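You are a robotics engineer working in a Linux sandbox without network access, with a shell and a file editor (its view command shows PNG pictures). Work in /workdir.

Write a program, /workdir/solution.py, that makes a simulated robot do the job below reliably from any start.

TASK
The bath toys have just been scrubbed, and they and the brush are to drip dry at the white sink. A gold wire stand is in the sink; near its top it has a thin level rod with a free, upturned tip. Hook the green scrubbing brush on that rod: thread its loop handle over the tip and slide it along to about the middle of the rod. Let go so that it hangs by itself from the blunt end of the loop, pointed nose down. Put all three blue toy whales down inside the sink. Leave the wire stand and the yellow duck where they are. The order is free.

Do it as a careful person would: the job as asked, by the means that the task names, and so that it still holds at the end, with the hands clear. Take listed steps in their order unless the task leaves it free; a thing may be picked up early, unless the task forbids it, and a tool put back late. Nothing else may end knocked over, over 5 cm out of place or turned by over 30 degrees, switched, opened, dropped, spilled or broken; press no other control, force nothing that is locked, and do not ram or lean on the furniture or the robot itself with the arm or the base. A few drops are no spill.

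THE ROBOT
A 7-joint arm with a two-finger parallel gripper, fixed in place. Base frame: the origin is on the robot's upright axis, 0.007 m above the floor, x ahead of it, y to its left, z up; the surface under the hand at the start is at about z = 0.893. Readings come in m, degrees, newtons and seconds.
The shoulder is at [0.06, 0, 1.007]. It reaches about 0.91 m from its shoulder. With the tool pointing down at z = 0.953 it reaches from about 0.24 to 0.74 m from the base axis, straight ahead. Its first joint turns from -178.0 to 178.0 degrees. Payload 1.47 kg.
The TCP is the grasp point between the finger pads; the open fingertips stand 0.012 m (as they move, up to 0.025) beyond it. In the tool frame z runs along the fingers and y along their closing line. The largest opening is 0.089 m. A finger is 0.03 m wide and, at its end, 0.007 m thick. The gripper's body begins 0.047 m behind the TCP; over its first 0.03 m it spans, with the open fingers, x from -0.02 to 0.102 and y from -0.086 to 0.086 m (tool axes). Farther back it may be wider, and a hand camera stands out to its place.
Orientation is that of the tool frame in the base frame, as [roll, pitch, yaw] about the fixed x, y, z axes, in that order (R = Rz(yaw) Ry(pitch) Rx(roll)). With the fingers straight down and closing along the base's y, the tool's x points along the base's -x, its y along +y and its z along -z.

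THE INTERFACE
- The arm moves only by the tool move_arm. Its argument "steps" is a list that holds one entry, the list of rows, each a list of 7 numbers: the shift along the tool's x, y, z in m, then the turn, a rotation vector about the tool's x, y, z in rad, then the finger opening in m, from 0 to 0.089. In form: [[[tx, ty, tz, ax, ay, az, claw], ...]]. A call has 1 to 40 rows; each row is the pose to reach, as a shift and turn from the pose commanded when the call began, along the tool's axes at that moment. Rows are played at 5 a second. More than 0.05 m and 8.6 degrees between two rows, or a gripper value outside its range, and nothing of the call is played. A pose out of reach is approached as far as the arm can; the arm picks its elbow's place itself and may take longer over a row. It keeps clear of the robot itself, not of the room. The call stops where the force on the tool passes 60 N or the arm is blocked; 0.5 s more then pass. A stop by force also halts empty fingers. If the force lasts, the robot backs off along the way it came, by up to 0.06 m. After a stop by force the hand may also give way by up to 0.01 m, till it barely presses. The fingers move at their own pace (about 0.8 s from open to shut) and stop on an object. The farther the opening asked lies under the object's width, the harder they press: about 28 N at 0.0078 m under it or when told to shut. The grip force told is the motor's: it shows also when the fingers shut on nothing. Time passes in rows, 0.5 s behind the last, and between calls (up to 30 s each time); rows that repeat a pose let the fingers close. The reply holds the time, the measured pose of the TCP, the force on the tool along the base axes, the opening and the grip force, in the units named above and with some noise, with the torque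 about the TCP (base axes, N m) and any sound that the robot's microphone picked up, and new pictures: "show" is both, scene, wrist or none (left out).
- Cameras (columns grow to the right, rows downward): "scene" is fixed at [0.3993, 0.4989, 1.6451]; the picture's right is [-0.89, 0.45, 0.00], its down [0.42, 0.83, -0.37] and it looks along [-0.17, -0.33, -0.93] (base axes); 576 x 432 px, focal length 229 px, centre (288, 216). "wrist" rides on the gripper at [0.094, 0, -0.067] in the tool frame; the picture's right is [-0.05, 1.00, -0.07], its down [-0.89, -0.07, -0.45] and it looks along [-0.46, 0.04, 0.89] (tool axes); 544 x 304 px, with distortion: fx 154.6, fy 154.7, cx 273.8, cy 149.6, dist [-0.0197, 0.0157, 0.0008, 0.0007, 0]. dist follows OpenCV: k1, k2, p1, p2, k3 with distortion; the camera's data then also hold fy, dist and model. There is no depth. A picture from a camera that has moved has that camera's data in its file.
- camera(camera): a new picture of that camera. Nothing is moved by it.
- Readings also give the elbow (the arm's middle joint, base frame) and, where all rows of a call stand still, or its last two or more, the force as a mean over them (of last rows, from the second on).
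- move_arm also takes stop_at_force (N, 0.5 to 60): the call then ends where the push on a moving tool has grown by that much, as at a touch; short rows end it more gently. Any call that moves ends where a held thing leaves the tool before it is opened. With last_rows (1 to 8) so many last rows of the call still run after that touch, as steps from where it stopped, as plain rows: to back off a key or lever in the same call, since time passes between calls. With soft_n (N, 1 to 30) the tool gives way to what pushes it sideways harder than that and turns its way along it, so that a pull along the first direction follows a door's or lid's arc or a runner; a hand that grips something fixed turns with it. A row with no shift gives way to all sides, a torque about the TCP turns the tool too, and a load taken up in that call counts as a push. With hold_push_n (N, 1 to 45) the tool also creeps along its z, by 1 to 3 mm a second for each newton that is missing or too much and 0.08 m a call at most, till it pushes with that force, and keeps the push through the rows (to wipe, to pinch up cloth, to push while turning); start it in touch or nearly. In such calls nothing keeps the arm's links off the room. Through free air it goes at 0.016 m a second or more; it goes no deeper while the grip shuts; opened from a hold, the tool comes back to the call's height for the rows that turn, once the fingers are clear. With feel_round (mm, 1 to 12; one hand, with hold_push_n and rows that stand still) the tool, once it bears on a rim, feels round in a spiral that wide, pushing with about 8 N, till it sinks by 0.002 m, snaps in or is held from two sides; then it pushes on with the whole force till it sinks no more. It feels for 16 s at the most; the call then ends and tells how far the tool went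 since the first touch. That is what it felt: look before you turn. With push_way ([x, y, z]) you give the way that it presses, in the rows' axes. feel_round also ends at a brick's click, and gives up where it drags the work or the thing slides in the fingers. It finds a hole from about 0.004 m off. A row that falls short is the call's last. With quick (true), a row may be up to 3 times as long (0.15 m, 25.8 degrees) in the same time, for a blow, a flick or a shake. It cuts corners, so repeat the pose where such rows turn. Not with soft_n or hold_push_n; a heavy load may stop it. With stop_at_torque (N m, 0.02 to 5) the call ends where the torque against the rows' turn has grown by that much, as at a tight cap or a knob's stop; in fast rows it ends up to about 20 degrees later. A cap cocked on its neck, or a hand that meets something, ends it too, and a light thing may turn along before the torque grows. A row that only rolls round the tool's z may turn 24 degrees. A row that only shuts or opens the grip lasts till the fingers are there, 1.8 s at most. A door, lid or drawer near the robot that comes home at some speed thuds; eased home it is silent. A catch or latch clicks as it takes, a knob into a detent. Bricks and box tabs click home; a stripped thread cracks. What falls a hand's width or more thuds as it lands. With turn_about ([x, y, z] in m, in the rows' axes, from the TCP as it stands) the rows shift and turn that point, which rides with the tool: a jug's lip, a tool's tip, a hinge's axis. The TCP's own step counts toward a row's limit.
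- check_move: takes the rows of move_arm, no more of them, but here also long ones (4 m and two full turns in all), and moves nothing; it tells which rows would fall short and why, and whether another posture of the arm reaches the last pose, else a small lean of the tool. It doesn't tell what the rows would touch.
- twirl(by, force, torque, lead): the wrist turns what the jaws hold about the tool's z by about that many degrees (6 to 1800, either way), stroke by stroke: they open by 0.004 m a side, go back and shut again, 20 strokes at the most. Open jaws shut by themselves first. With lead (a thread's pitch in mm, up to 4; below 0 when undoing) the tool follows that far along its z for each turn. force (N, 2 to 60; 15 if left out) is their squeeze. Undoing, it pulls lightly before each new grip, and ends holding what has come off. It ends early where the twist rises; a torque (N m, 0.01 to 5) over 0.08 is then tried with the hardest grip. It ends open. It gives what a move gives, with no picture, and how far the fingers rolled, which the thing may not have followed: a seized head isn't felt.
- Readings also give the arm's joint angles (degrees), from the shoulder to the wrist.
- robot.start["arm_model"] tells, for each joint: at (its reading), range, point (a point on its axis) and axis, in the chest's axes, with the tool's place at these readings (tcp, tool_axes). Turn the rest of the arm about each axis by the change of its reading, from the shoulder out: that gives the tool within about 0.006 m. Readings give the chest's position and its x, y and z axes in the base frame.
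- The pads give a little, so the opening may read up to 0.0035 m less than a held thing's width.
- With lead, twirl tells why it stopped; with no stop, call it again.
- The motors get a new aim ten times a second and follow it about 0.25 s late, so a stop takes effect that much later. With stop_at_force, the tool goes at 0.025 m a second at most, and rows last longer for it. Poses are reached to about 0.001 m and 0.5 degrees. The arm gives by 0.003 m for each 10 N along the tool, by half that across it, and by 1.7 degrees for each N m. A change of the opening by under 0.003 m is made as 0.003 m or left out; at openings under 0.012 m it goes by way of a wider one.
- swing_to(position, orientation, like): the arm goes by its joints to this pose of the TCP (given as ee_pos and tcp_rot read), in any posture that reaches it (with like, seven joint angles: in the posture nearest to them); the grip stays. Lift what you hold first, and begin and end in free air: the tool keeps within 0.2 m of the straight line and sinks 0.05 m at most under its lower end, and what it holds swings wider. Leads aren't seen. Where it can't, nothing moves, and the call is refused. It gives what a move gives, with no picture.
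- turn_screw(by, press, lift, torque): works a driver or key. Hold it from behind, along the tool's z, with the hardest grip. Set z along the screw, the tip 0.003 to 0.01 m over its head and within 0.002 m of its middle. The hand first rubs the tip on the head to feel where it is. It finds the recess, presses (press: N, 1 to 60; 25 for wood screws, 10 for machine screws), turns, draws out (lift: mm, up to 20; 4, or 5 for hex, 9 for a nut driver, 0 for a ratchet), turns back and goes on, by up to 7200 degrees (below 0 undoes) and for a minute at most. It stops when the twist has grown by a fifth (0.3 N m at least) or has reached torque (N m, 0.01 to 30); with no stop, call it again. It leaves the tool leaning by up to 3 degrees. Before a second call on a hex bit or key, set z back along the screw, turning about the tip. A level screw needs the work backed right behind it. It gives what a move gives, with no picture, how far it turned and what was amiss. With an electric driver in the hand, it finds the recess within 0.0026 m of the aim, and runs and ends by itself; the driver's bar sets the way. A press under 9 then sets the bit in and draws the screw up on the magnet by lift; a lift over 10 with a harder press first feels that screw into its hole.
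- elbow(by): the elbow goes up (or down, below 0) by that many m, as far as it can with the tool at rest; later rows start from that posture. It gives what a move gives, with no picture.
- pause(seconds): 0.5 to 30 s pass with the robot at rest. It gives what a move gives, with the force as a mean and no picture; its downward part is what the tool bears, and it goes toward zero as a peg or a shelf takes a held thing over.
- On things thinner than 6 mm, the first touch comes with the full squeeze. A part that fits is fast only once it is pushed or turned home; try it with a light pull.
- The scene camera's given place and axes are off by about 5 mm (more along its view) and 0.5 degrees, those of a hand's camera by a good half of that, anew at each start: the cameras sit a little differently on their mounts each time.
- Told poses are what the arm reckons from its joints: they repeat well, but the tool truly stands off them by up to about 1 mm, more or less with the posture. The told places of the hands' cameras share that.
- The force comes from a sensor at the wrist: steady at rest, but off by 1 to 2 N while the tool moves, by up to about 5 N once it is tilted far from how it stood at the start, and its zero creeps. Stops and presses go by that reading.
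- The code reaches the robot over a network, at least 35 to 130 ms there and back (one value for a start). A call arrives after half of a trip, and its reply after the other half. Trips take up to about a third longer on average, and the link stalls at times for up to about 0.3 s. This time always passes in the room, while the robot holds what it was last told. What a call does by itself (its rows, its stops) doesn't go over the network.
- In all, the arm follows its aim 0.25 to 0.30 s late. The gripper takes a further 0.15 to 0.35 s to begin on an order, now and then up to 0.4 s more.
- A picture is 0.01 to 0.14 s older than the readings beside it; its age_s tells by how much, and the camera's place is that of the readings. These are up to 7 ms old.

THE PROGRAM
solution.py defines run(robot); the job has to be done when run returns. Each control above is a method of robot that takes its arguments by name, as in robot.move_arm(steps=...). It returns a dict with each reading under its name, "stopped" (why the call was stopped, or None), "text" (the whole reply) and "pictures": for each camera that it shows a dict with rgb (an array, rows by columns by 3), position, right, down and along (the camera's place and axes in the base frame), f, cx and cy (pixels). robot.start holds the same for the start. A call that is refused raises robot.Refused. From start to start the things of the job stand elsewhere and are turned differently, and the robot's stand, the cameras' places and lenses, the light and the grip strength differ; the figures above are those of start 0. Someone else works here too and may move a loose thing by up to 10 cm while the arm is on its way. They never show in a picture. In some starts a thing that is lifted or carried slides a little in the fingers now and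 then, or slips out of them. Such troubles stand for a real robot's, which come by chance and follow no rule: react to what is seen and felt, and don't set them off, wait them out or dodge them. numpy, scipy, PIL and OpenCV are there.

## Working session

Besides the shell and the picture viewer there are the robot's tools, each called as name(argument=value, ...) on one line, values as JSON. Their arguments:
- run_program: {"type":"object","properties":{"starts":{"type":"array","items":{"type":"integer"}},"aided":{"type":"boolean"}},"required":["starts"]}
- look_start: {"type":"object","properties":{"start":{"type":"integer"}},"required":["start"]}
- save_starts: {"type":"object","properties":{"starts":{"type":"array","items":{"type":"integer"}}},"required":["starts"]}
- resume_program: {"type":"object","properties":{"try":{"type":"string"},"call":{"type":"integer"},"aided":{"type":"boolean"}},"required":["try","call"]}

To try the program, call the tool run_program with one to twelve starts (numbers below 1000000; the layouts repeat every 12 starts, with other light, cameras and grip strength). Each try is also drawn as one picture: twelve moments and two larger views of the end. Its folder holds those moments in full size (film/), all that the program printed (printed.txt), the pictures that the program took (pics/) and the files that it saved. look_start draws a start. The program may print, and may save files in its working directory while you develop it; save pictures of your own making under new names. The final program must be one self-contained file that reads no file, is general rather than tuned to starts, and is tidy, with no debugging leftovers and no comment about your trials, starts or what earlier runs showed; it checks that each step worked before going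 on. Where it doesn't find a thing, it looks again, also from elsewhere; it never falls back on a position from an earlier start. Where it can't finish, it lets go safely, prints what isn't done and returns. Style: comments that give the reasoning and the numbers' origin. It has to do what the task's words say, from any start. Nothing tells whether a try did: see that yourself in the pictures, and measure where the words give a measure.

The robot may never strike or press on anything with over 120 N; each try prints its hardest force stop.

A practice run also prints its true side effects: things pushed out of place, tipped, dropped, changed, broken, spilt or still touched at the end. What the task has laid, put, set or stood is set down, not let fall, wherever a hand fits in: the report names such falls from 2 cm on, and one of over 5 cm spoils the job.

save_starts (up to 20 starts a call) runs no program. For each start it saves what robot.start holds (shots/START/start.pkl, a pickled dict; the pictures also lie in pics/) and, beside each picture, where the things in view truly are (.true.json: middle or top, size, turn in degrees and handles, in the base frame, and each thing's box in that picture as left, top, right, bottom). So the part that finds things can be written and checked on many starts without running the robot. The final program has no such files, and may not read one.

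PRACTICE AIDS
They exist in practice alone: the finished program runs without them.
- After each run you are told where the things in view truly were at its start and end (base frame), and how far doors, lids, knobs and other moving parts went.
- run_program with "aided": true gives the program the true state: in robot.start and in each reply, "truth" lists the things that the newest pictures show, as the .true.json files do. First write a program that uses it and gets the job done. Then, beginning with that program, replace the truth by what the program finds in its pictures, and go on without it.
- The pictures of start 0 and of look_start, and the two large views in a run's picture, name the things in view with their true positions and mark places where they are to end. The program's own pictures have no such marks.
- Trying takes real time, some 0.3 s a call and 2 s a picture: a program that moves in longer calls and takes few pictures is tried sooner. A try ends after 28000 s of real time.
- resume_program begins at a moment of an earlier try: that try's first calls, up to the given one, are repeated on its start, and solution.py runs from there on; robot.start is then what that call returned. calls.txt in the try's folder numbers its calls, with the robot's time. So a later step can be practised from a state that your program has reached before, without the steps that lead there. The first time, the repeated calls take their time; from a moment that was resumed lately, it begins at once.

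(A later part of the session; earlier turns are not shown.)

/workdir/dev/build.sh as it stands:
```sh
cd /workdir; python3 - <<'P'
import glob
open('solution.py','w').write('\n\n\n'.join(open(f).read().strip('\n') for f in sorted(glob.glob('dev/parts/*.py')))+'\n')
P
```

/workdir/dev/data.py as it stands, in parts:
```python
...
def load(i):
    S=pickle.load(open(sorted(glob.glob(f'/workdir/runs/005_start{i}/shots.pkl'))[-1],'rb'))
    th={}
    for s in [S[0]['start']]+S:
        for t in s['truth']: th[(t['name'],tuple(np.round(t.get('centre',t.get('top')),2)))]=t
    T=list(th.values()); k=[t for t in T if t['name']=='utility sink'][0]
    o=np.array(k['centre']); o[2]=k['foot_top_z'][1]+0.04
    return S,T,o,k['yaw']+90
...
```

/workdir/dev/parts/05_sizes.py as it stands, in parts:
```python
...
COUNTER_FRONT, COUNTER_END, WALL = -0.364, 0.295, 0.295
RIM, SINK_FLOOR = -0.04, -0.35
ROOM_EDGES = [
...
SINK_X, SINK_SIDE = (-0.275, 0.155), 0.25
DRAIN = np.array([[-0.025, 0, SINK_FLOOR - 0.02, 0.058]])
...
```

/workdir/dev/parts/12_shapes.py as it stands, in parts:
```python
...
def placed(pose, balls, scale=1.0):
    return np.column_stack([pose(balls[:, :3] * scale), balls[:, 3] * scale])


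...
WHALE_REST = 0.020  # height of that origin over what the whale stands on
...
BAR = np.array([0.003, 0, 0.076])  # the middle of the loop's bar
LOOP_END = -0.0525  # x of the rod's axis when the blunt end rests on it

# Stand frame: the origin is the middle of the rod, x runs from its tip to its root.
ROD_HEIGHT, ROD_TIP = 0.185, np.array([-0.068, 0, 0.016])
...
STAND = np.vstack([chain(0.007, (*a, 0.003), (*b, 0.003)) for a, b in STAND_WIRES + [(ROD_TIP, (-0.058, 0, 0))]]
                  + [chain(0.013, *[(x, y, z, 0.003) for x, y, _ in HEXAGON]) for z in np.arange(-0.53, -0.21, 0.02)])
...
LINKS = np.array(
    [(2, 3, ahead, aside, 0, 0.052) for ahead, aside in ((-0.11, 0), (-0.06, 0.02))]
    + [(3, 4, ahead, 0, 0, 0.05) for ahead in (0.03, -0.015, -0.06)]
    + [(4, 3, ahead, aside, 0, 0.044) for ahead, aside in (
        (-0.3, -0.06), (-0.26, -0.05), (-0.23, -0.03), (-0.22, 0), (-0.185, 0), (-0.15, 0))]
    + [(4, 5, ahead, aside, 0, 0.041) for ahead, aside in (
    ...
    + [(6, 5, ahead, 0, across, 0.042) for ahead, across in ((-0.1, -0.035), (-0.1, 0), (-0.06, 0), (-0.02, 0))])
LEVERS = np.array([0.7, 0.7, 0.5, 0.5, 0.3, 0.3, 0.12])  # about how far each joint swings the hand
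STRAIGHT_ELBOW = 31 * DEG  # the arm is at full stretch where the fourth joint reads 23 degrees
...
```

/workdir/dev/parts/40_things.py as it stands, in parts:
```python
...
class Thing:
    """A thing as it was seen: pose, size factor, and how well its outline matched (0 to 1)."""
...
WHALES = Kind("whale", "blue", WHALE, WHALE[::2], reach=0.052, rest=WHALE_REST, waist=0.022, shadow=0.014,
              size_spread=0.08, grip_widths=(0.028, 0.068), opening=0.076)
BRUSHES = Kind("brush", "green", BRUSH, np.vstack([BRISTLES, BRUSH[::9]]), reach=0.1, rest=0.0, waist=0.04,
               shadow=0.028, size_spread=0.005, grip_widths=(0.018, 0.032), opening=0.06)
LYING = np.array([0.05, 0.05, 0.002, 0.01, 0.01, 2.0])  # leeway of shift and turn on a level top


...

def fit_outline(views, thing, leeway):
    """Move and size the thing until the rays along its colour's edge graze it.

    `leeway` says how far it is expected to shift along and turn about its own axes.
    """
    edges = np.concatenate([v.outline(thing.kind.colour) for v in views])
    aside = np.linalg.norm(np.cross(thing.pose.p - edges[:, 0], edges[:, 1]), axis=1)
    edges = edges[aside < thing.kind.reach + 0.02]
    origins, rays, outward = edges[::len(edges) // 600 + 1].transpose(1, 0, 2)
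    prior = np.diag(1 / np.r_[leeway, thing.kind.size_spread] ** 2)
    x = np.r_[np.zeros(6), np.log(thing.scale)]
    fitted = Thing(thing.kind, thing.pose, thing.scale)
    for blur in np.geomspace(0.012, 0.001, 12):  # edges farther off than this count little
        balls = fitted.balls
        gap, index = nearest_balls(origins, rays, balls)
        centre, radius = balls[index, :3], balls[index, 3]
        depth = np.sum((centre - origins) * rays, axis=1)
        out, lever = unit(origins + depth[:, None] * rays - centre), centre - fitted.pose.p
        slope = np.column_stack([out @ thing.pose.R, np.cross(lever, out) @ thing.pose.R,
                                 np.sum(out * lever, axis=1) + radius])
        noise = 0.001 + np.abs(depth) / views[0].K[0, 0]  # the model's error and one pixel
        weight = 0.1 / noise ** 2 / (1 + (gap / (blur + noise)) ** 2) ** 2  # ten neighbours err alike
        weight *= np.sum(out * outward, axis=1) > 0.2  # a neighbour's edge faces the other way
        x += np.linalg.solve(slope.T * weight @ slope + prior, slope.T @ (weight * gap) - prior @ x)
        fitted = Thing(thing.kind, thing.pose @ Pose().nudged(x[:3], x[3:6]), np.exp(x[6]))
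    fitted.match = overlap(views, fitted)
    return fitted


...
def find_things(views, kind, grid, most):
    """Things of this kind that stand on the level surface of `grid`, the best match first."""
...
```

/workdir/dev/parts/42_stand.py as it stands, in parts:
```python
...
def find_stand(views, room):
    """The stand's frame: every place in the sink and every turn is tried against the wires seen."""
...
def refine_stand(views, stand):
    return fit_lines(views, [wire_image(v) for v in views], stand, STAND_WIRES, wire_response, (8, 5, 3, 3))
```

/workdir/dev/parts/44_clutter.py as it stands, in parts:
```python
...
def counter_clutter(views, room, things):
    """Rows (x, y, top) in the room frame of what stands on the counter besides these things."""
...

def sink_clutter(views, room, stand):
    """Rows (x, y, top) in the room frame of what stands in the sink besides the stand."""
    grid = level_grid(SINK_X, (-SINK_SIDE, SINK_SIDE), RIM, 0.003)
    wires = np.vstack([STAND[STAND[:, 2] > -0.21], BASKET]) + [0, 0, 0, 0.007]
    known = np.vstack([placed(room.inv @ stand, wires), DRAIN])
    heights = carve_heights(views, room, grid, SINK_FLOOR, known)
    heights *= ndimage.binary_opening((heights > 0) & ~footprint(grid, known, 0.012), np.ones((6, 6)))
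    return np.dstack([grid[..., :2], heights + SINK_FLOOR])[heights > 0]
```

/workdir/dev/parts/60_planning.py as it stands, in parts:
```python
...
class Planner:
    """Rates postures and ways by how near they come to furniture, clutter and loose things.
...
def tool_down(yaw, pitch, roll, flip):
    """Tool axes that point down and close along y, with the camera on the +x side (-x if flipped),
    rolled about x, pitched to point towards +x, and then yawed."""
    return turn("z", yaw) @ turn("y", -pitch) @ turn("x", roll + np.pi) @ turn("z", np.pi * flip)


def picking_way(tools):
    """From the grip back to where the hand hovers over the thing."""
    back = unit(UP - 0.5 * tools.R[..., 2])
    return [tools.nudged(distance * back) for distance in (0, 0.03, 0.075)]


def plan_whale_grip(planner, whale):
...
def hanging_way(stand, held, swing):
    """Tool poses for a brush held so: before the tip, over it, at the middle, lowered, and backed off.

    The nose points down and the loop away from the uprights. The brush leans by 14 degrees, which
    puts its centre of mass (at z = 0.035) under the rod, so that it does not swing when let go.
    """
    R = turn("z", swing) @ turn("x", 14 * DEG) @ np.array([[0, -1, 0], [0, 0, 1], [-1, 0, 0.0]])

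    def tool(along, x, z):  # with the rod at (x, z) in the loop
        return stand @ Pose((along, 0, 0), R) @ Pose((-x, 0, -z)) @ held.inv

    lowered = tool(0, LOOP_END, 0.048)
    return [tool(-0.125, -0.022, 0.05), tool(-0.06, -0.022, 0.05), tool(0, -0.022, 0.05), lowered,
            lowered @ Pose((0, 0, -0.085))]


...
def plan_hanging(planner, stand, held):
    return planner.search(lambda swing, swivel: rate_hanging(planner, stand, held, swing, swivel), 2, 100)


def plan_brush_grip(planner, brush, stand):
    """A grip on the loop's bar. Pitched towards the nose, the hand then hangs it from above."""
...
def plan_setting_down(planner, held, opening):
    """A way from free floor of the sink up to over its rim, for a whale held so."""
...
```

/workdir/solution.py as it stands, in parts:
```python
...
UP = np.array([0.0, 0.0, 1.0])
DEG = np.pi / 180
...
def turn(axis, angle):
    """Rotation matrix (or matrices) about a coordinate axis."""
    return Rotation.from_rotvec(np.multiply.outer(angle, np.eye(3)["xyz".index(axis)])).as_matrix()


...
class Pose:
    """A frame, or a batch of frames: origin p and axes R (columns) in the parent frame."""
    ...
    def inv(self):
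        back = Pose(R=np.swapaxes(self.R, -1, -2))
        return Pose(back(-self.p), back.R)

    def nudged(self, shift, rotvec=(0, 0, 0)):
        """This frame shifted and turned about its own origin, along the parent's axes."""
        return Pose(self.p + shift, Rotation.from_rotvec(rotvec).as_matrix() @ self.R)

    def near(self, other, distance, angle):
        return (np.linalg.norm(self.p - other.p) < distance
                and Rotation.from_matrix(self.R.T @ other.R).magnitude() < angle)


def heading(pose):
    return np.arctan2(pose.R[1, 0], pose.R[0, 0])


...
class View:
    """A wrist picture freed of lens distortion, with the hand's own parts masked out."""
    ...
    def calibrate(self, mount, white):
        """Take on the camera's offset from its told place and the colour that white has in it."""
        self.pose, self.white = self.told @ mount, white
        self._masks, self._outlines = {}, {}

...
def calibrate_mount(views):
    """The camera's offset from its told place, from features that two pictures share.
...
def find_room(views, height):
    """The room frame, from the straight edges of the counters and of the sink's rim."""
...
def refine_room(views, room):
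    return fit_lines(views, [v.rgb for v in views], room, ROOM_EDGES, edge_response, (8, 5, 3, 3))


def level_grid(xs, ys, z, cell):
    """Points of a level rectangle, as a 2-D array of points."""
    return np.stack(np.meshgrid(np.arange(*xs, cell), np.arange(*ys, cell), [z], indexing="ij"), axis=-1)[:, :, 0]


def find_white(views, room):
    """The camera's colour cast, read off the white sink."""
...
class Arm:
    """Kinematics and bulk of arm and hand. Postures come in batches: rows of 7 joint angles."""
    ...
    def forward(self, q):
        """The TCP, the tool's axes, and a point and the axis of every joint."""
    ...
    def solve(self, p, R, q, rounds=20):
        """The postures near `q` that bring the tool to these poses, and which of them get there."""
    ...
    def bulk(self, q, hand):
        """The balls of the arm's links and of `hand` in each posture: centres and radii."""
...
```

```bash
cd /workdir
grep -n "def search" -A6 dev/parts/60_planning.py | head -12; python3 - <<'E'
import pickle
s,L=pickle.load(open('/workdir/runs/008_start0/shots.pkl','rb'))
print({k:(v if k not in('pictures','arm_model','truth') else '...') for k,v in s.items()})
print({k:(v if k not in('pictures','arm_model','truth') else '...') for k,v in L[1].items()})
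print({k:v for k,v in s['pictures']['wrist'].items() if k!='rgb'})
print(s.get('truth',[])[:3])
E
tail -25 runs/008_start0/solution.py; cat runs/007_start6/printed.txt | cut -c1-260 | tail -32
```

```text
63:    def search(self, make, size, first=700):
64-        """The cheapest plan that `make` gives for `size` numbers between -1 and 1 each.
65-
66-        `make` turns a batch of such numbers into (ways, postures, costs). The best of a random
67-        draw are bred by differential evolution, the longer the dearer they still are.
68-        """
69-        draw = self.random
{'stopped': None, 'text': 't: 0.0\nee_pos: [0.4592, 0.0603, 1.1714]\ntcp_rot: [179.9, 0.1, 179.9]\nforce: [0.0, 0.0, 0.0]\ntorque: [0.0, 0.0, 0.0]\ngripper_width: 0.0889\nfinger_force: 0.0\njoint angles: [90.0, -29.3, -56.7, 93.7, -24.8, 102.1, -148.5]\nelbow: [0.1041, -0.1182, 1.2769]\nchest position: [-0.0, -0.0, 1.0071]\nchest axes: [[1.0, -0.0001, 0.0], [0.0001, 1.0, 0.0], [0.0, 0.0, 1.0]]', 't': 0.0, 'ee_pos': [0.4592, 0.0603, 1.1714], 'tcp_rot': [179.9, 0.1, 179.9], 'force': [0.0, 0.0, 0.0], 'torque': [0.0, 0.0, 0.0], 'gripper_width': 0.0889, 'finger_force': 0.0, 'joint angles': [90.0, -29.3, -56.7, 93.7, -24.8, 102.1, -148.5], 'elbow': [0.1041, -0.1182, 1.2769], 'chest position': [-0.0, -0.0, 1.0071], 'chest axes': [[1.0, -0.0001, 0.0], [0.0001, 1.0, 0.0], [0.0, 0.0, 1.0]], 'truth': '...', 'pictures': '...', 'arm_model': '...'}
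{'stopped': None, 'text': 't: 12.1\nee_pos: [0.1352, 0.2009, 1.5006]\ntcp_rot: [58.3, -66.4, 26.9]\nforce: [-0.1, 0.4, -0.1]\ntorque: [-0.01, 0.01, 0.02]\ngripper_width: 0.0889\nfinger_force: 0.1\njoint angles: [84.2, 8.0, -2.2, 80.0, -159.0, 164.9, 0.7]\nelbow: [0.0709, 0.092, 1.29]\nchest position: [-0.0001, -0.0, 1.0071]\nchest axes: [[1.0, 0.0, 0.0001], [0.0, 1.0, 0.0], [-0.0001, 0.0, 1.0]]', 't': 12.1, 'ee_pos': [0.1352, 0.2009, 1.5006], 'tcp_rot': [58.3, -66.4, 26.9], 'force': [-0.1, 0.4, -0.1], 'torque': [-0.01, 0.01, 0.02], 'gripper_width': 0.0889, 'finger_force': 0.1, 'joint angles': [84.2, 8.0, -2.2, 80.0, -159.0, 164.9, 0.7], 'elbow': [0.0709, 0.092, 1.29], 'chest position': [-0.0001, -0.0, 1.0071], 'chest axes': [[1.0, 0.0, 0.0001], [0.0, 1.0, 0.0], [-0.0001, 0.0, 1.0]], 'truth': '...', 'pictures': '...'}
{'position': array([0.3654, 0.0601, 1.2389]), 'right': array([0.0489, 0.9964, 0.07  ]), 'down': array([ 0.8868, -0.0755,  0.456 ]), 'along': array([ 0.4596,  0.0397, -0.8873]), 'f': 154.6, 'cx': 273.8, 'cy': 149.6, 'fy': 154.7, 'dist': array([-0.0197,  0.0157,  0.0008,  0.0007,  0.    ]), 'model': 'radial', 'age_s': 0.046}
[{'name': 'scrubbing brush', 'centre': [0.359, 0.14, 0.935], 'size': [0.163, 0.063, 0.084], 'yaw': 82.0, 'tilt': 0, 'foot_top_z': [0.893, 0.977], 'handles': [[0.358, 0.13, 0.968]]}, {'name': 'roll stand arm', 'top': [0.518, -0.125, 1.078], 'size': [0.008, 0.11], 'yaw': -86.0}, {'name': 'toy whale', 'centre': [0.351, 0.616, 0.918], 'size': [0.044, 0.072, 0.049], 'yaw': -67.0, 'tilt': 0, 'foot_top_z': [0.893, 0.942]}]
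            cost += 30 * (1 - planner.distance(over) / need).clip(0) ** 2
        cost += 100 * (0.075 - np.linalg.norm((spots - DRAIN[0, :3])[:, :2], axis=1)).clip(0)
        out = np.column_stack([0.08 * out_x, 0.08 * out_y, 0 * x])
        cost += 0.05 * (out_x ** 2 + out_y ** 2)
        way = [(whales @ held.inv).nudged(share * (out + 0.4 * UP)) for share in np.linspace(0, 1, 7)]
        return way, *planner.rate(way, hand, cost, planner.arm.seeds(way[0], swivel))

    hand = planner.arm.hand(opening)
    return planner.search(make, 9, 1500)


def run(robot):
    import pickle
    arm = Arm(robot.start, Pose()); S = []
    def swing(q):
        t = arm.pose(np.radians(q))
        try: return robot.swing_to(position=t.p.tolist(), orientation=Rotation.from_matrix(t.R).as_euler('xyz', degrees=True).tolist(), like=list(map(float, q)))
        except robot.Refused as e: print('refused', q, e)
    swing([60, -20, 0, 80, 0, 100, -100]); swing([20, -20, 0, 80, 0, 120, -30]); S.append(robot.camera(camera='scene'))
    swing([70, 0, 0, 85, 0, 150, 0])
    for q5 in (0, -80, -160, -140, -115, -90, -65, -45, -22, 0, 22, 45, 65, 90, 115, 140, 160):
        r = swing([82, 8, 0, 80, q5, 165, 0])
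        if r and len(S) + (q5 == -160) > 1:
            print(r['joint angles']); r = dict(r); r['pictures'] = robot.camera(camera='scene')['pictures']; S.append(r)
    pickle.dump((robot.start, S), open('shots.pkl', 'wb'))
    [([0.564, 0.324, 0.935], -116.0, 0), ([0.601, 0.21, 0.935], -123.0, 0), ([0.6, 0.127, 0.935], -177.0, 0)] 0.1
go [0.5568 0.3275 0.987 ] err [0.0002 0.0004 0.0002] 0.54 None [31.2, 24.3, 2.8, 81.6, -0.8, 74.0, 59.5] [0.2031, 0.089, 1.2529] [0.5, 0.3, -0.3] 0.0753 50.5
    [([0.564, 0.324, 0.935], -116.0, 0), ([0.601, 0.21, 0.935], -123.0, 0), ([0.6, 0.127, 0.935], -177.0, 0)] 0.0
go [0.5568 0.3275 0.937 ] err [ 0.0002 -0.0007 -0.0003] 0.22 None [31.3, 25.5, 2.6, 88.0, -1.4, 66.4, 60.3] [0.2071, 0.092, 1.2491] [0.3, 0.3, 0.4] 0.0753 51.8
go [0.5568 0.3275 0.937 ] err [-0.0004  0.0005 -0.0001] 0.33 None [31.4, 25.8, 2.6, 87.4, -1.3, 67.1, 60.4] [0.208, 0.0929, 1.2479] [0.0, 0.4, 0.4] 0.0445 53.1
    [([0.564, 0.324, 0.935], -116.0, 0), ([0.601, 0.21, 0.935], -123.0, 0), ([0.6, 0.127, 0.935], -177.0, 0)] 27.5
go [0.5568 0.3275 1.117 ] err [-0.     -0.0008 -0.0005] 0.1 None [31.8, 30.0, 2.8, 51.2, -1.4, 98.8, 60.1] [0.2218, 0.103, 1.2341] [-0.2, -0.1, 0.0] 0.0445 54.9
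    [([0.564, 0.322, 1.115], -116.0, 0), ([0.601, 0.21, 0.935], -123.0, 0), ([0.6, 0.127, 0.935], -177.0, 0)] 27.4
swing [0.] [ 14. -19.   3.  90.  -5.  90.  16.] [12.9, -19.4, 3.5, 90.0, -4.4, 90.3, 15.5] None [0.2, 0.1, 0.4] 0.0445
swing [0.] [-46.  -7.  -1.  84.   2.  83.  -7.] [-44.4, -7.0, -2.2, 84.0, 2.0, 83.3, -6.8] None [0.0, 0.0, 0.0] 0.0445
swing [0.] [-40.  51.   0.  35.  -0.  93. -40.] [-39.6, 50.4, 0.5, 36.9, -0.5, 92.6, -39.3] None [0.3, 0.2, -0.3] 0.0445
go [ 0.58 -0.43  0.64] err [-0.0012  0.0007 -0.0007] 0.2 None [-39.8, 69.6, 0.2, 62.8, -0.1, 47.7, -39.6] [0.285, -0.1871, 1.0601] [-0.1, 0.4, -0.1] 0.0441 64.2
    [([0.587, -0.431, 0.638], -90.0, 7), ([0.601, 0.21, 0.935], -123.0, 0), ([0.6, 0.127, 0.935], -177.0, 0)] 26.6
go [ 0.58 -0.43  0.56] err [0.0006 0.0007 0.0271] 0.32 stopped in row 13: the force on the tool changed by as much as was asked; the commanded pose now lies on the row's line, as far along as the tool got [-39.7, 78.7, 0.3, 54.6, -0.1, 46.9, -39.6] [0.2891, -0
t: 67.3
ee_pos: [0.5806, -0.4293, 0.5871]
tcp_rot: [-179.7, 0.1, 0.0]
force: [-0.2, 0.6, 0.9]
torque: [0.01, 0.03, 0.0]
gripper_width: 0.0441
finger_force: 26.7
joint angles: [-39.7, 78.7, 0.3, 54.6, -0.1, 46.9, -39.6]
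elbow: [0.2891, -0.1901, 1.013]
joints allow a turn about the tool's z of: [230.0, -150.0]
chest position: [0.0, 0.0002, 1.0071]
chest axes: [[1.0, 0.0, 0.0], [0.0, 1.0, 0.0], [0.0, 0.0, 1.0]]
stopped in row 13: the force on the tool changed by as much as was asked; the commanded pose now lies on the row's line, as far along as the tool got
    [([0.589, -0.431, 0.586], -90.0, 7), ([0.601, 0.21, 0.935], -123.0, 0), ([0.6, 0.127, 0.935], -177.0, 0)] 26.7
go [ 0.5806 -0.4293  0.5871] err [-0.0011 -0.0007  0.0001] 0.1 None [-39.8, 78.5, 0.3, 55.0, -0.1, 46.7, -39.7] [0.289, -0.19, 1.0139] [0.2, 0.1, 0.0] 0.0749 69.6
go [ 0.5795 -0.43    0.6872] err [-0.0014  0.0013 -0.0028] 0.22 None [-39.8, 63.4, 0.3, 66.4, -0.1, 50.6, -39.7] [0.279, -0.1828, 1.0909] [0.3, -0.1, -0.4] 0.0749 70.8
    [([0.588, -0.428, 0.585], -90.0, 0), ([0.601, 0.21, 0.935], -123.0, 0), ([0.6, 0.127, 0.935], -177.0, 0)] 0.1
go [ 0.5781 -0.4287  0.9844] err [0.0016 0.0003 0.0014] 0.3 None [-39.4, 48.6, -0.1, 42.4, 0.0, 89.2, -39.5] [0.2563, -0.162, 1.161] [0.2, -0.1, 0.3] 0.0749 73.8
```

```bash
cd /workdir && cat > dev/parts/70_hand.py <<'E'
# ---------------------------------------------------------------- the robot

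class Setback(Exception):
    """A step did not go as planned; the place has to be looked over before going on."""


class Hand:
    """The robot's controls, in terms of postures and base-frame poses."""

    def __init__(self, robot):
        self.robot, self.reading, self.opening = robot, robot.start, WIDE_OPEN
        self.mount, self.white = Pose(), np.ones(3, np.float32)
        self.arm = Arm(robot.start, self.pose.inv @ self.look().pose)

    @property
    def pose(self):
        axes = Rotation.from_euler("xyz", self.reading["tcp_rot"], degrees=True)
        return Pose(self.reading["ee_pos"], axes.as_matrix())

    @property
    def posture(self):
        return np.radians(self.reading["joint angles"])

    @property
    def width(self):
        return self.reading["gripper_width"]

    def look(self):
        self.reading = {**self.reading, **self.robot.camera(camera="wrist")}
        return View(self.reading["pictures"]["wrist"], self.pose, self.width, self.mount, self.white)

    def grip(self, opening):
        self.opening = float(opening)
        self.reading = self.robot.move_arm(steps=[[[0, 0, 0, 0, 0, 0, self.opening]] * 3])

    def move(self, goal, speed=0.12, touch=None):
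        """Go straight to a pose, or until the force has grown by `touch`; True if it was reached."""
        step = self.pose.inv @ goal
        step = np.r_[step.p, Rotation.from_matrix(step.R).as_rotvec()]
        count = max(min(np.linalg.norm(step[:3]) / (0.2 * speed), 39), np.linalg.norm(step[3:]) / (5 * DEG))
        rows = [[*(share * step).tolist(), self.opening] for share in np.linspace(0, 1, int(count) + 2)[1:]]
        self.reading = self.robot.move_arm(steps=[rows], **({"stop_at_force": touch} if touch else {}))
        return not self.reading["stopped"]

    def swing(self, posture, halvings=3):
        """Go to a posture by the joints, in halves where the tool would stray from the straight line."""
        start, goal = self.posture, self.arm.pose(posture)
        path = self.arm.forward(np.linspace(start, posture, 15))[0]
        stray = np.linalg.norm(path - np.linspace(path[0], path[-1], 15), axis=1).max()
        sink = path[[0, -1], 2].min() - path[:, 2].min()
        if (stray < 0.12 and sink < 0.03) or not halvings:  # swing_to allows 0.2 and 0.05
            try:
                self.reading = self.robot.swing_to(
                    position=goal.p.tolist(), like=np.degrees(posture).tolist(),
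                    orientation=Rotation.from_matrix(goal.R).as_euler("xyz", degrees=True).tolist())
            except self.robot.Refused as refusal:
                if not halvings:
                    raise Setback(f"the arm finds no way ({refusal})") from refusal
            else:
                if self.reading["stopped"]:
                    raise Setback(f"the arm was stopped ({self.reading['stopped']})")
                return
        self.swing((start + posture) / 2, halvings - 1)
        self.swing(posture, halvings - 1)

    def look_from(self, bearing, reach, height, tilt, roll):
        """A picture with the TCP so far out and so high, the tool tilted outward, the wrist rolled."""
        tcp = np.r_[self.arm.shoulder[:2] + (reach, 0), height]
        posture = self.arm.solve(tcp, tool_down(0, tilt, 0, 0), np.radians([0, -20, 0, 90, 0, 60, 0]))[0][0]
        self.swing(np.r_[posture[0] + bearing, posture[1:6], roll])
        return self.look()
E
python3 - <<'E'
p='/workdir/dev/parts/70_hand.py';s=open(p).read()
s=s[:s.index("    def look_from")].rstrip()+"\n";open(p,'w').write(s)
p='/workdir/dev/parts/60_planning.py';s=open(p).read()
s=s.replace('''def picking_way(tools):''','''def lookout(arm, bearing, reach, height, tilt, roll):
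    """The posture with the TCP so far out and so high, the tool tilted outward and the wrist rolled."""
    tcp = np.r_[arm.shoulder[:2] + (reach, 0), height]
    q = arm.solve(tcp, tool_down(0, tilt, 0, 0), np.radians([0, -20, 0, 90, 0, 60, 0]))[0][0]
    return np.r_[q[0] + bearing, q[1:6], roll]


def survey_postures(arm, room, roll, shift):
    """Two rows of lookouts along sink and counter, which keep the fingers 5 cm over the stand.

    In the first the camera is on the robot's side and looks outward; in the second it is on the
    wall's side and looks down. The farther out a lookout is, the more the tool has to tilt.
    """
    postures = []
    for x, ys, ahead, reaches, tilts, height, wrist in (
            (-0.33, np.linspace(-0.15, 0.79, 6), 0.09, (0.34, 0.42, 0.6), (0, 0, 20), 0.39, roll),
            (-0.12, np.linspace(0.8, -0.15, 7), -0.04, (0.44, 0.5, 0.68), (28, 28, 40), 0.37, 0)):
        for y in ys:
            over = room((x, y + shift, 0)) - arm.shoulder
            reach = np.clip(np.hypot(*over[:2]) + ahead, reaches[0], reaches[-1])
            postures.append(lookout(arm, np.arctan2(over[1], over[0]), reach, room.p[2] + height,
                                    np.interp(reach, reaches, tilts) * DEG, wrist))
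    return postures


def picking_way(tools):''')
s=s.replace('''    R = turn("z", swing) @ turn("x", 14 * DEG) @ np.array([[0, -1, 0], [0, 0, 1], [-1, 0, 0.0]])

    def tool(along, x, z):  # with the rod at (x, z) in the loop
        return stand @ Pose((along, 0, 0), R) @ Pose((-x, 0, -z)) @ held.inv

    lowered = tool(0, LOOP_END, 0.048)
    return [tool(-0.125, -0.022, 0.05), tool(-0.06, -0.022, 0.05), tool(0, -0.022, 0.05), lowered,
            lowered @ Pose((0, 0, -0.085))]
''','''    way = [on_rod(stand, along, x, swing) @ held.inv
           for along, x in ((-0.125, LOOP_MIDDLE), (-0.06, LOOP_MIDDLE), (0, LOOP_MIDDLE), (0, LOOP_END))]
    return way + [way[-1] @ Pose((0, 0, -0.085))]
''')
a=s.index('    """Tool poses for a brush held so');b=s.index("    way = [on_rod")
s=s[:a]+'    """Tool poses for a brush held so: before the tip, over it, at the middle, lowered, and backed off."""\n'+s[b:]
open(p,'w').write(s)
p='/workdir/dev/parts/42_stand.py';s=open(p).read()
s+='''

def on_rod(stand, along, x, swing=0.0):
    """The brush's pose so far along the rod, with the rod at this x in its loop.

    The nose points down and the loop away from the uprights. The brush leans by 14 degrees, which
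    puts its centre of mass (at z = 0.035) under the rod, so that it does not swing when let go.
    """
    R = turn("z", swing) @ turn("x", 14 * DEG) @ np.array([[0, -1, 0], [0, 0, 1], [-1, 0, 0.0]])
    return stand @ Pose((along, 0, 0), R) @ Pose((-x, 0, -0.049))


def find_hanging(views, stand):
    """The brush as it would hang on the rod; its match tells whether it does."""
    guesses = [Thing(BRUSHES, on_rod(stand, along, LOOP_END)) for along in (-0.04, 0, 0.04)]
    return max((fit_outline(views, guess, HANGING) for guess in guesses), key=lambda t: t.match)
'''
open(p,'w').write(s)
p='/workdir/dev/parts/40_things.py';s=open(p).read()
s=s.replace('''LYING = np.array([0.05, 0.05, 0.002, 0.01, 0.01, 2.0])  # leeway of shift and turn on a level top
''','''# The leeway of a thing's shift and turn: on a level top, on the rod, and (in tool axes) in the fingers.
LYING = np.array([0.05, 0.05, 0.002, 0.01, 0.01, 2.0])
HANGING = np.array([0.004, 0.03, 0.01, 0.2, 0.2, 0.05])
GRIPPED = np.array([0.01, 0.0015, 0.01, 0.06, 0.25, 0.06])
''')
open(p,'w').write(s)
p='/workdir/dev/parts/12_shapes.py';s=open(p).read()
s=s.replace("LOOP_END = -0.0525  # x of the rod's axis when the blunt end rests on it\n","LOOP_END = -0.0525  # x of the rod's axis when the blunt end rests on it\nLOOP_MIDDLE = -0.022  # and while it is threaded, which leaves 14 mm over the upturned tip\n")
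s=s.replace("LEVERS =","WIDE_OPEN = 0.089\nLEVERS =")
open(p,'w').write(s)
E
cat > dev/parts/80_job.py <<'E'
# ---------------------------------------------------------------- the job

class Job:
    def __init__(self, robot):
        self.hand = Hand(robot)
        self.random = np.random.default_rng(0)
        self.room = self.stand = self.clutter = None
        self.waiting, self.done = [], []  # the things still to be moved, and those in their places
        self.load = None  # the thing in the fingers, posed in the tool frame

    # ------------------------------------------------------------ looking

    def first_look(self):
        """Find the room from close to the robot's column, where nothing stands that high."""
        hand, arm = self.hand, self.hand.arm
        height = arm.shoulder[2] + 0.3
        hand.move(hand.pose.nudged((height - hand.pose.p[2]) * UP))
        roll, views = np.copysign(168 * DEG, hand.posture[6]), []
        for bearings in ((65, 25, -15, -55), (-75, -35, 5, 45)):
            for bearing in bearings:
                hand.swing(lookout(arm, bearing * DEG, 0.34, height, 0, roll))
                views.append(hand.look())
            room, share = refine_room(views, find_room(views, WORKTOP))
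            if share > 0.5:
                self.room = room
                return views
        raise Setback("sink and counter are not found")

    def survey(self):
        """Look the whole place over, each time from other lookouts, and sort out what is where."""
        hand, first = self.hand, self.stand is None
        views = self.first_look() if first else []
        postures = survey_postures(hand.arm, self.room, np.copysign(168 * DEG, hand.posture[6]),
                                   0 if first else self.random.uniform(-0.06, 0.06))
        if not first:
            self.travel(self.planner(), postures[0])
            hand.grip(WIDE_OPEN)
        for posture in postures:
            hand.swing(posture)
            views.append(hand.look())
        if first:
            hand.mount, hand.white = calibrate_mount(views), find_white(views, self.room)
            for view in views:
                view.calibrate(hand.mount, hand.white)
            self.room = refine_room(views, self.room)[0]
        self.take_stock(views)

    def take_stock(self, views):
        room = self.room
        over_counter = [v for v in views if room.inv(v.pose.p)[1] > 0.2]
        over_sink = [v for v in views if abs(room.inv(v.pose.p)[1]) < 0.5]
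        stand, share = refine_stand(over_sink, find_stand(over_sink, room))
        if share < 0.4:
            raise Setback("the wire stand is not found")
        counter = room(level_grid((COUNTER_FRONT - 0.02, WALL), (COUNTER_END, 1.2), 0, 0.004))
        basin = room(level_grid(SINK_X, (-SINK_SIDE, SINK_SIDE), SINK_FLOOR, 0.004))
        hanging = recognised([find_hanging(over_sink, stand)], 1)
        bathing = recognised(find_things(over_sink, WHALES, basin, 3), 3)
        whales = recognised(find_things(over_counter, WHALES, counter, 3), 3 - len(bathing))
        self.waiting = (recognised(find_things(over_counter, BRUSHES, counter, 1), 1 - len(hanging))
                        + sorted(whales, key=lambda w: np.linalg.norm(w.pose.p - self.hand.arm.shoulder)))
        self.done = hanging + bathing
        self.stand = stand
        self.clutter = np.vstack([counter_clutter(views, room, self.waiting),
                                  sink_clutter(over_sink, room, stand, self.done)])

    def look_at_load(self):
        """Make sure that the thing is still in the fingers, and see how it sits there now."""
        hand, load = self.hand, self.load
        view = hand.look()
        if hand.width < load.kind.grip_widths[0]:
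            raise Setback(f"the {load.kind.name} has slipped out")
        leeway = (GRIPPED.reshape(2, 3) @ np.abs(load.pose.R)).ravel()
        seen = fit_outline([view], Thing(load.kind, hand.pose @ load.pose, load.scale), leeway, resize=False)
        if seen.match > 0.6:
            self.load = Thing(load.kind, hand.pose.inv @ seen.pose, load.scale)

    # ------------------------------------------------------------ moving

    def planner(self):
        solids = [placed(t.pose, t.kind.bulk, t.scale) for t in self.waiting + self.done]
        return Planner(self.hand.arm, self.room, self.clutter, [placed(self.stand, STAND), *solids], self.random)

    def travel(self, planner, posture):
        hand, load = self.hand, self.load
        balls = hand.arm.hand(hand.width)
        if load:
            balls = np.vstack([balls, placed(load.pose, load.kind.bulk, load.scale)])
        for _ in range(3):
            route, risk = planner.route(hand.posture, posture, balls, load is not None)
            if risk < 1 + planner.risk(np.array([hand.posture, posture]), balls).max():
                break
        else:
            raise Setback("there is no free way for the arm")
        for node in route:
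            hand.swing(node)

    def pick_up(self, planner, plan, thing):
        hand, kind = self.hand, thing.kind
        hand.grip(kind.opening)
        self.travel(self.planner(), plan.postures[-1])
        seen, grips = thing, [thing.pose.inv @ pose for pose in plan.way]

        def look_again(distance):
            now = fit_outline([hand.look()], seen, LYING, resize=False)
            if now.match < 0.6 or not now.pose.near(seen.pose, distance, 2 * distance / kind.reach):
                raise Setback(f"the {kind.name} is not where it was")
            return now

        try:  # somebody may be moving it just now, so it is looked at before each step down
            for grip, distance in zip(grips[::-1], (0.012, 0.004, 0.006)):
                seen = look_again(distance)
                if not hand.move(seen.pose @ grip, touch=5):
                    raise Setback(f"the fingers met something beside the {kind.name}")
            look_again(0.006)
            hand.grip(0)
            if not kind.grip_widths[0] < hand.width < kind.grip_widths[1]:
                hand.grip(kind.opening)
                raise Setback(f"the fingers missed the {kind.name}")
            self.waiting.remove(thing)
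            self.load = Thing(kind, grips[0].inv, thing.scale)
        finally:
            hand.move(seen.pose @ grips[-1], 0.08)
        self.look_at_load()

    def lower(self, goal, margin):
        """Let the load down until it bears on something near the goal; False if nothing is felt."""
        felt = not (self.hand.move(goal.nudged(margin * UP), touch=3)
                    and self.hand.move(goal.nudged(-margin * UP), 0.007, touch=2.5))
        self.look_at_load()
        return felt

    def let_go(self):
        """Open the fingers by 8 mm or more on either side; returns the thing as it was left."""
        hand, load = self.hand, self.load
        hand.grip(max(0.06, hand.width + 0.016))
        self.load = None
        return Thing(load.kind, hand.pose @ load.pose, load.scale)

    def hang_up(self, planner):
        hand = self.hand
        plan = usable(plan_hanging(planner, self.stand, self.load.pose), "reach the rod")
        *threading, lowered = [pose @ self.load.pose for pose in plan.way[:4]]
        self.travel(planner, plan.postures[0])
        passed = []
        try:
            for brush in threading:  # it may have slid in the fingers since the last step
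                self.look_at_load()
                if not hand.move(brush @ self.load.pose.inv, touch=3):
                    raise Setback("the brush caught on the stand")
                passed.append(hand.pose)
            self.look_at_load()
            if not self.lower(lowered @ self.load.pose.inv, 0.008):
                raise Setback("the rod does not bear the brush")
        except Setback:
            for pose in passed[::-1]:
                hand.move(pose, 0.04)
            raise
        brush = self.let_go()
        hand.move(hand.pose @ plan.way[3].inv @ plan.way[4], 0.06)
        brush = fit_outline([hand.look()], brush, HANGING)
        self.done.append(brush)
        if brush.match < 0.6:
            raise Setback("the brush is not seen on the rod")

    def set_down(self, planner):
        hand = self.hand
        plan = usable(plan_setting_down(planner, self.load.pose, hand.width + 0.016), "reach into the sink", 20)
        self.travel(planner, plan.postures[-1])
        try:
            if not hand.move(plan.way[1]):
                raise Setback("the hand was stopped in the sink")
            self.look_at_load()
            goal = plan.way[0]
            if self.room.inv(goal(self.load.pose.p))[2] < SINK_FLOOR + WHALE_REST + 0.004:
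                self.lower(goal, 0.012)
            else:
                hand.move(goal, touch=3)
            whale = self.let_go()
            hand.move(plan.way[2], 0.08)
            whale = fit_outline([hand.look()], whale, np.repeat([0.03, 1.0], 3), resize=False)
            self.done.append(whale)
        finally:
            hand.move(plan.way[-1])
        if whale.match < 0.6:
            raise Setback("the whale is not seen where it was set down")

    def put_back(self, planner, plan):
        """Set the load down again where it was picked up."""
        self.travel(planner, plan.postures[-1])
        self.lower(plan.way[0], 0.02)
        self.waiting.append(self.let_go())
        self.hand.move(plan.way[-1], 0.08)

    def deliver(self, thing):
        self.waiting.remove(thing)
        planner = self.planner()
        self.waiting.append(thing)
        if thing.kind is BRUSHES:
            plan, place = plan_brush_grip(planner, thing, self.stand), self.hang_up
        else:
            plan, place = plan_whale_grip(planner, thing), self.set_down
        try:
            self.pick_up(planner, usable(plan, f"take the {thing.kind.name}"), thing)
            place(planner)
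        except Setback:
            if self.load:
                self.hand.grip(0)
                if self.hand.width > 0.005:
                    self.put_back(planner, plan)
                self.load = None
            raise


def recognised(things, most):
    return [thing for thing in things if thing.match > 0.72][:most]


def usable(plan, aim, limit=8):
    if not plan.cost < limit:
        raise Setback(f"there is no room to {aim}")
    return plan


def run(robot):
    job = Job(robot)
    for _ in range(4):
        try:
            job.survey()
            if len(job.done) == 4:
                return
            for thing in list(job.waiting):
                job.deliver(thing)
        except Setback as setback:
            print(f"Looking again: {setback}.")
    print("Not done")
E
python3 - <<'E'
p='/workdir/dev/parts/40_things.py';s=open(p).read()
s=s.replace("def fit_outline(views, thing, leeway):","def fit_outline(views, thing, leeway, resize=True):")
s=s.replace('''    prior = np.diag(1 / np.r_[leeway, thing.kind.size_spread] ** 2)
    x = np.r_[np.zeros(6), np.log(thing.scale)]
''','''    prior = np.diag(1 / np.r_[leeway, thing.kind.size_spread if resize else 1e-4] ** 2)
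    x = np.zeros(7)
''').replace("np.exp(x[6]))","thing.scale * np.exp(x[6]))")
s=s.replace("        fitted = Thing(thing.kind, thing.pose @","        x[6] = np.clip(x[6], -0.16, 0.12)  # sizes differ by some percent only\n        fitted = Thing(thing.kind, thing.pose @")
open(p,'w').write(s)
p='/workdir/dev/parts/44_clutter.py';s=open(p).read()
s=s.replace("def sink_clutter(views, room, stand):","def sink_clutter(views, room, stand, things):").replace("in the sink besides the stand.","in the sink besides the stand and these things.")
s=s.replace("known = np.vstack([placed(room.inv @ stand, wires), DRAIN])","known = np.vstack([placed(room.inv @ stand, wires), DRAIN]\n                      + [placed(room.inv @ t.pose, t.kind.bulk, t.scale) + [0, 0, 0, 0.01] for t in things])")
open(p,'w').write(s)
p='/workdir/dev/parts/05_sizes.py';s=open(p).read()
s=s.replace("RIM, SINK_FLOOR =","WORKTOP = 0.9  # the usual height of a counter: only the first guess of the fit\nRIM, SINK_FLOOR =")
open(p,'w').write(s)
E
cat > dev/debug_tail.py <<'E'


# ======== DEV ONLY
import pickle as _pk, time as _tm, traceback as _tb
np.set_printoptions(precision=3, suppress=True, linewidth=220)
class _Rec:
    def __init__(s, robot): s.r = robot; s.start = robot.start; s.Refused = robot.Refused; s.log = []
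    def __getattr__(s, name):
        def call(**kw):
            try: r = getattr(s.r, name)(**kw)
            except s.Refused as e:
                s.log.append((name, kw, str(e))); print('   REFUSED', name, e); raise
            s.log.append((name, kw, r))
            if name != 'camera':
                x = ''
                if name == 'swing_to': x = 'dq %s' % np.round(np.array(r['joint angles']) - kw['like']).astype(int)
                print('   #%d t%.0f %s p%s q%s F%s w%.4f %s %s' % (len(s.log), r['t'], name[:5], np.array(r['ee_pos']), np.round(r['joint angles']).astype(int), r['force'], r['gripper_width'], x, (r['stopped'] or '')[:90]))
            return r
        return call
def _fmt(t, room=None):
    P = t.pose if room is None else room.inv @ t.pose
    return '%s %s rpy%s s%.2f m%.2f' % (t.kind.name, P.p, Rotation.from_matrix(P.R).as_euler('xyz', degrees=True).round().astype(int), t.scale, t.match)
def _wrap(name, show, owner=None):
    f = getattr(owner, name) if owner else globals()[name]
    def g(*a, **k):
        t = _tm.process_time(); _depth[0] += not owner
        try: r = f(*a, **k)
        finally: _depth[0] -= not owner
        if not _depth[0]: print(' %s [%.1fs]' % (name, _tm.process_time() - t), show(r, *a))
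        return r
    setattr(owner, name, g) if owner else globals().__setitem__(name, g)
_depth = [0]
def _gaps(P, q, w):
    c, r = P.arm.bulk(q, P.arm.hand(w)); g = (P.distance(c) - r).min(0) * 1000; n = len(LINKS)
    return 'arm %d(#%d) hand %d fing %d' % (g[:n].min(), g[:n].argmin(), g[n:][r[n:] > .012].min(), g[n:][r[n:] < .012].min())
_wrap('fit_outline', lambda r, v, t, *_: _fmt(r) + ' d%s a%s' % ((t.pose.inv(r.pose.p) * 1000).round(1), Rotation.from_matrix(t.pose.R.T @ r.pose.R).as_rotvec(degrees=True).round(1)))
_wrap('find_things', lambda r, *a: '\n     '.join([''] + [_fmt(t) for t in r]))
_wrap('find_hanging', lambda r, v, st: _fmt(r, st))
for _n in ('refine_room', 'refine_stand'): _wrap(_n, lambda r, *a: '%s yaw %.1f share %.2f' % (r[0].p, heading(r[0]) / DEG, r[1]))
for _n in ('plan_whale_grip', 'plan_brush_grip', 'plan_hanging', 'plan_setting_down'):
    _wrap(_n, lambda r, P, *a: 'cost %.2f room%s z%s %s' % (r.cost, P.room.inv(r.way[0].p), P.room.R.T @ r.way[0].R[:, 2], _gaps(P, r.postures, 0.06)))
_wrap('route', lambda r, *a: '%d risk %.2f' % (len(r[0]), r[1]), Planner)
_run = run
def run(robot):
    rec = _Rec(robot)
    try: _run(rec)
    except Exception: print(_tb.format_exc())
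    finally:
        if not hasattr(robot, 'replay'): _pk.dump((dict(robot.start), rec.log), open('calls.pkl', 'wb'))
E
cat > dev/build.sh <<'E'
cd /workdir; python3 - <<'P'
import glob
open('solution.py','w').write('\n\n\n'.join(open(f).read().strip('\n') for f in sorted(glob.glob('dev/parts/*.py')))+'\n')
P
if [ "$1" = dbg ]; then cat dev/debug_tail.py >> solution.py; fi
E
sh dev/build.sh dbg; python3 -c "import solution"; df -h /workdir | tail -1
```

```text
/dev/vda        252G  1.8G   80G   3% /
```

run_program(starts=[6], aided=true)

```text
start 6: the program ran to its end; ended at 227 s after 166 calls; force stops 0; side effects: none; picture: runs/009_start6/film.png
truly, at the start (base frame, m): scrubbing brush middle [0.426, 0.064, 0.951], turned -75.0 degrees; roll stand arm top [0.536, -0.178, 1.094], turned -76.0 degrees; toy whale middle [0.564, 0.324, 0.935], turned -116.0 degrees; utility sink middle [0.683, -0.313, 0.439], turned -90.0 degrees; toy whale middle [0.601, 0.21, 0.935], turned -123.0 degrees; toy whale middle [0.6, 0.127, 0.935], turned -177.0 degrees
truly, at the end (base frame, m): scrubbing brush middle [0.532, -0.143, 1.039], turned 108.0 degrees; roll stand arm top [0.546, -0.147, 1.094], turned -84.0 degrees; toy whale middle [0.575, -0.344, 0.585], turned 28.0 degrees; utility sink middle [0.683, -0.313, 0.439], turned -90.0 degrees; toy whale middle [0.512, -0.444, 0.585], turned -41.0 degrees; toy whale middle [0.616, -0.412, 0.585], turned -40.0 degrees; tap spout middle [0.846, -0.311, 1.139], turned to 0.0 degrees (shut 0.0, open 60.0)
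truly, parts that move: tap spout turns from 0 (shut) to 60 (open) degrees: 0 at the start, 0 to 0 on the way, 0 at the end; hot tap turns from 0 (shut) to 85 (open) degrees: 0 at the start, 0 to 0 on the way, 0 at the end; hand soap pump slides from 0 (shut) to 12 (open) mm: -0 at the start, -0 to -0 on the way, -0 at the end; cold tap turns from 0 (shut) to 85 (open) degrees: -0 at the start, -0 to -0 on the way, -0 at the end; second counter drawer slides from 0 (shut) to 390 (open) mm: 0 at the start, 0 to 0 on the way, 0 at the end
0608 dq [ 2  1 -7 -1  5  1 -1] 
   #140 t205 move_ p[ 0.387 -0.489  1.183] q[-54  36  -7  30   5 110 167] F[-0.3, -0.1, 0.1] w0.0889  
   #141 t206 swing p[ 0.387 -0.489  1.183] q[-54  36  -7  30   5 110 167] F[-0.4, -0.1, 0.1] w0.0889 dq [ 2  1 -7 -1  5  1 -1] 
   #143 t208 swing p[ 0.42  -0.312  1.29 ] q[-38  16  -4  41   2 117 167] F[-0.6, 0.3, 0.2] w0.0889 dq [ 3  0 -5  1  2  0 -1] 
   #145 t209 swing p[ 0.438 -0.083  1.29 ] q[-19   0   7  60   0 120 168] F[-0.3, 0.0, 0.7] w0.0889 dq [-6  0  7  1  0  0  0] 
   #147 t212 swing p[0.431 0.16  1.291] q[ 20   4   4  55   0 121 169] F[-0.4, 0.2, 0.2] w0.0889 dq [-3  0  4  0 -1  0  1] 
   #149 t213 swing p[0.407 0.379 1.291] q[ 47  24   2  28  -1 117 168] F[-0.5, 0.1, 0.8] w0.0889 dq [-1  2  2 -3 -1  1  0] 
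   #151 t214 swing p[0.352 0.511 1.182] q[ 59  36   4  31  -3 110 169] F[-0.4, -0.3, 0.0] w0.0889 dq [-1  0  4  0 -3  0  1] 
   #153 t218 swing p[0.527 0.483 1.271] q[45 17  1 62  0 62  0] F[-0.7, 0.2, 0.6] w0.0889 dq [-1  0  1  0  0  0  0] 
   #155 t220 swing p[0.524 0.332 1.271] q[38  0 -2 80  0 68  0] F[-0.5, 0.2, 0.7] w0.0889 dq [ 3  0 -3  0  0  0  0] 
   #157 t222 swing p[0.52  0.181 1.272] q[ 21 -11   1  89   0  74   0] F[-0.5, -0.1, 0.5] w0.0889 dq [-1  0  1  0  0  0  0] 
   #159 t223 swing p[0.519 0.034 1.271] q[  4 -18   0  95   0  75   0] F[-0.5, -0.2, 0.5] w0.0889 dq [0 0 0 0 0 0 0] 
   #161 t224 swing p[ 0.521 -0.112  1.271] q[-13 -15  -1  92   0  75   0] F[-0.4, 0.1, 0.3] w0.0889 dq [ 1  0 -1  0  0  0  0] 
   #163 t226 swing p[ 0.526 -0.26   1.272] q[-27  -6  -2  84   0  71   0] F[-0.6, 0.2, 0.5] w0.0889 dq [ 2  0 -2  0  0  0  0] 
   #165 t227 swing p[ 0.532 -0.412  1.272] q[-42   9   0  71   0  64   0] F[-0.4, -0.2, 0.5] w0.0889 dq [-1  0  0 -1  0  1  0] 
 refine_stand [0.1s] [ 0.547 -0.146  1.093] yaw 5.6 share 0.68
 find_hanging [0.1s] brush [-0.004 -0.033 -0.072] rpy[ -3  65 102] s1.00 m0.87
 find_things [0.4s] 
     whale [ 0.582 -0.352  0.571] rpy[  0   0 117] s1.09 m0.82
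     whale [ 0.614 -0.418  0.571] rpy[ 0  0 49] s1.10 m0.76
     whale [ 0.508 -0.45   0.571] rpy[ 0  0 49] s1.13 m0.72
 find_things [0.5s] 
     whale [0.73  0.15  0.921] rpy[  0   0 -24] s1.03 m0.59
     whale [0.797 0.295 0.922] rpy[  0   0 165] s1.09 m0.57
     whale [0.746 0.293 0.922] rpy[  0   0 176] s1.13 m0.57
     whale [0.8   0.148 0.921] rpy[   0    0 -161] s1.10 m0.57
     whale [0.292 0.028 0.921] rpy[  0   0 -80] s0.99 m0.41
 find_things [0.2s] 
     brush [0.58  0.637 0.902] rpy[  0   0 -86] s1.00 m0.56
```

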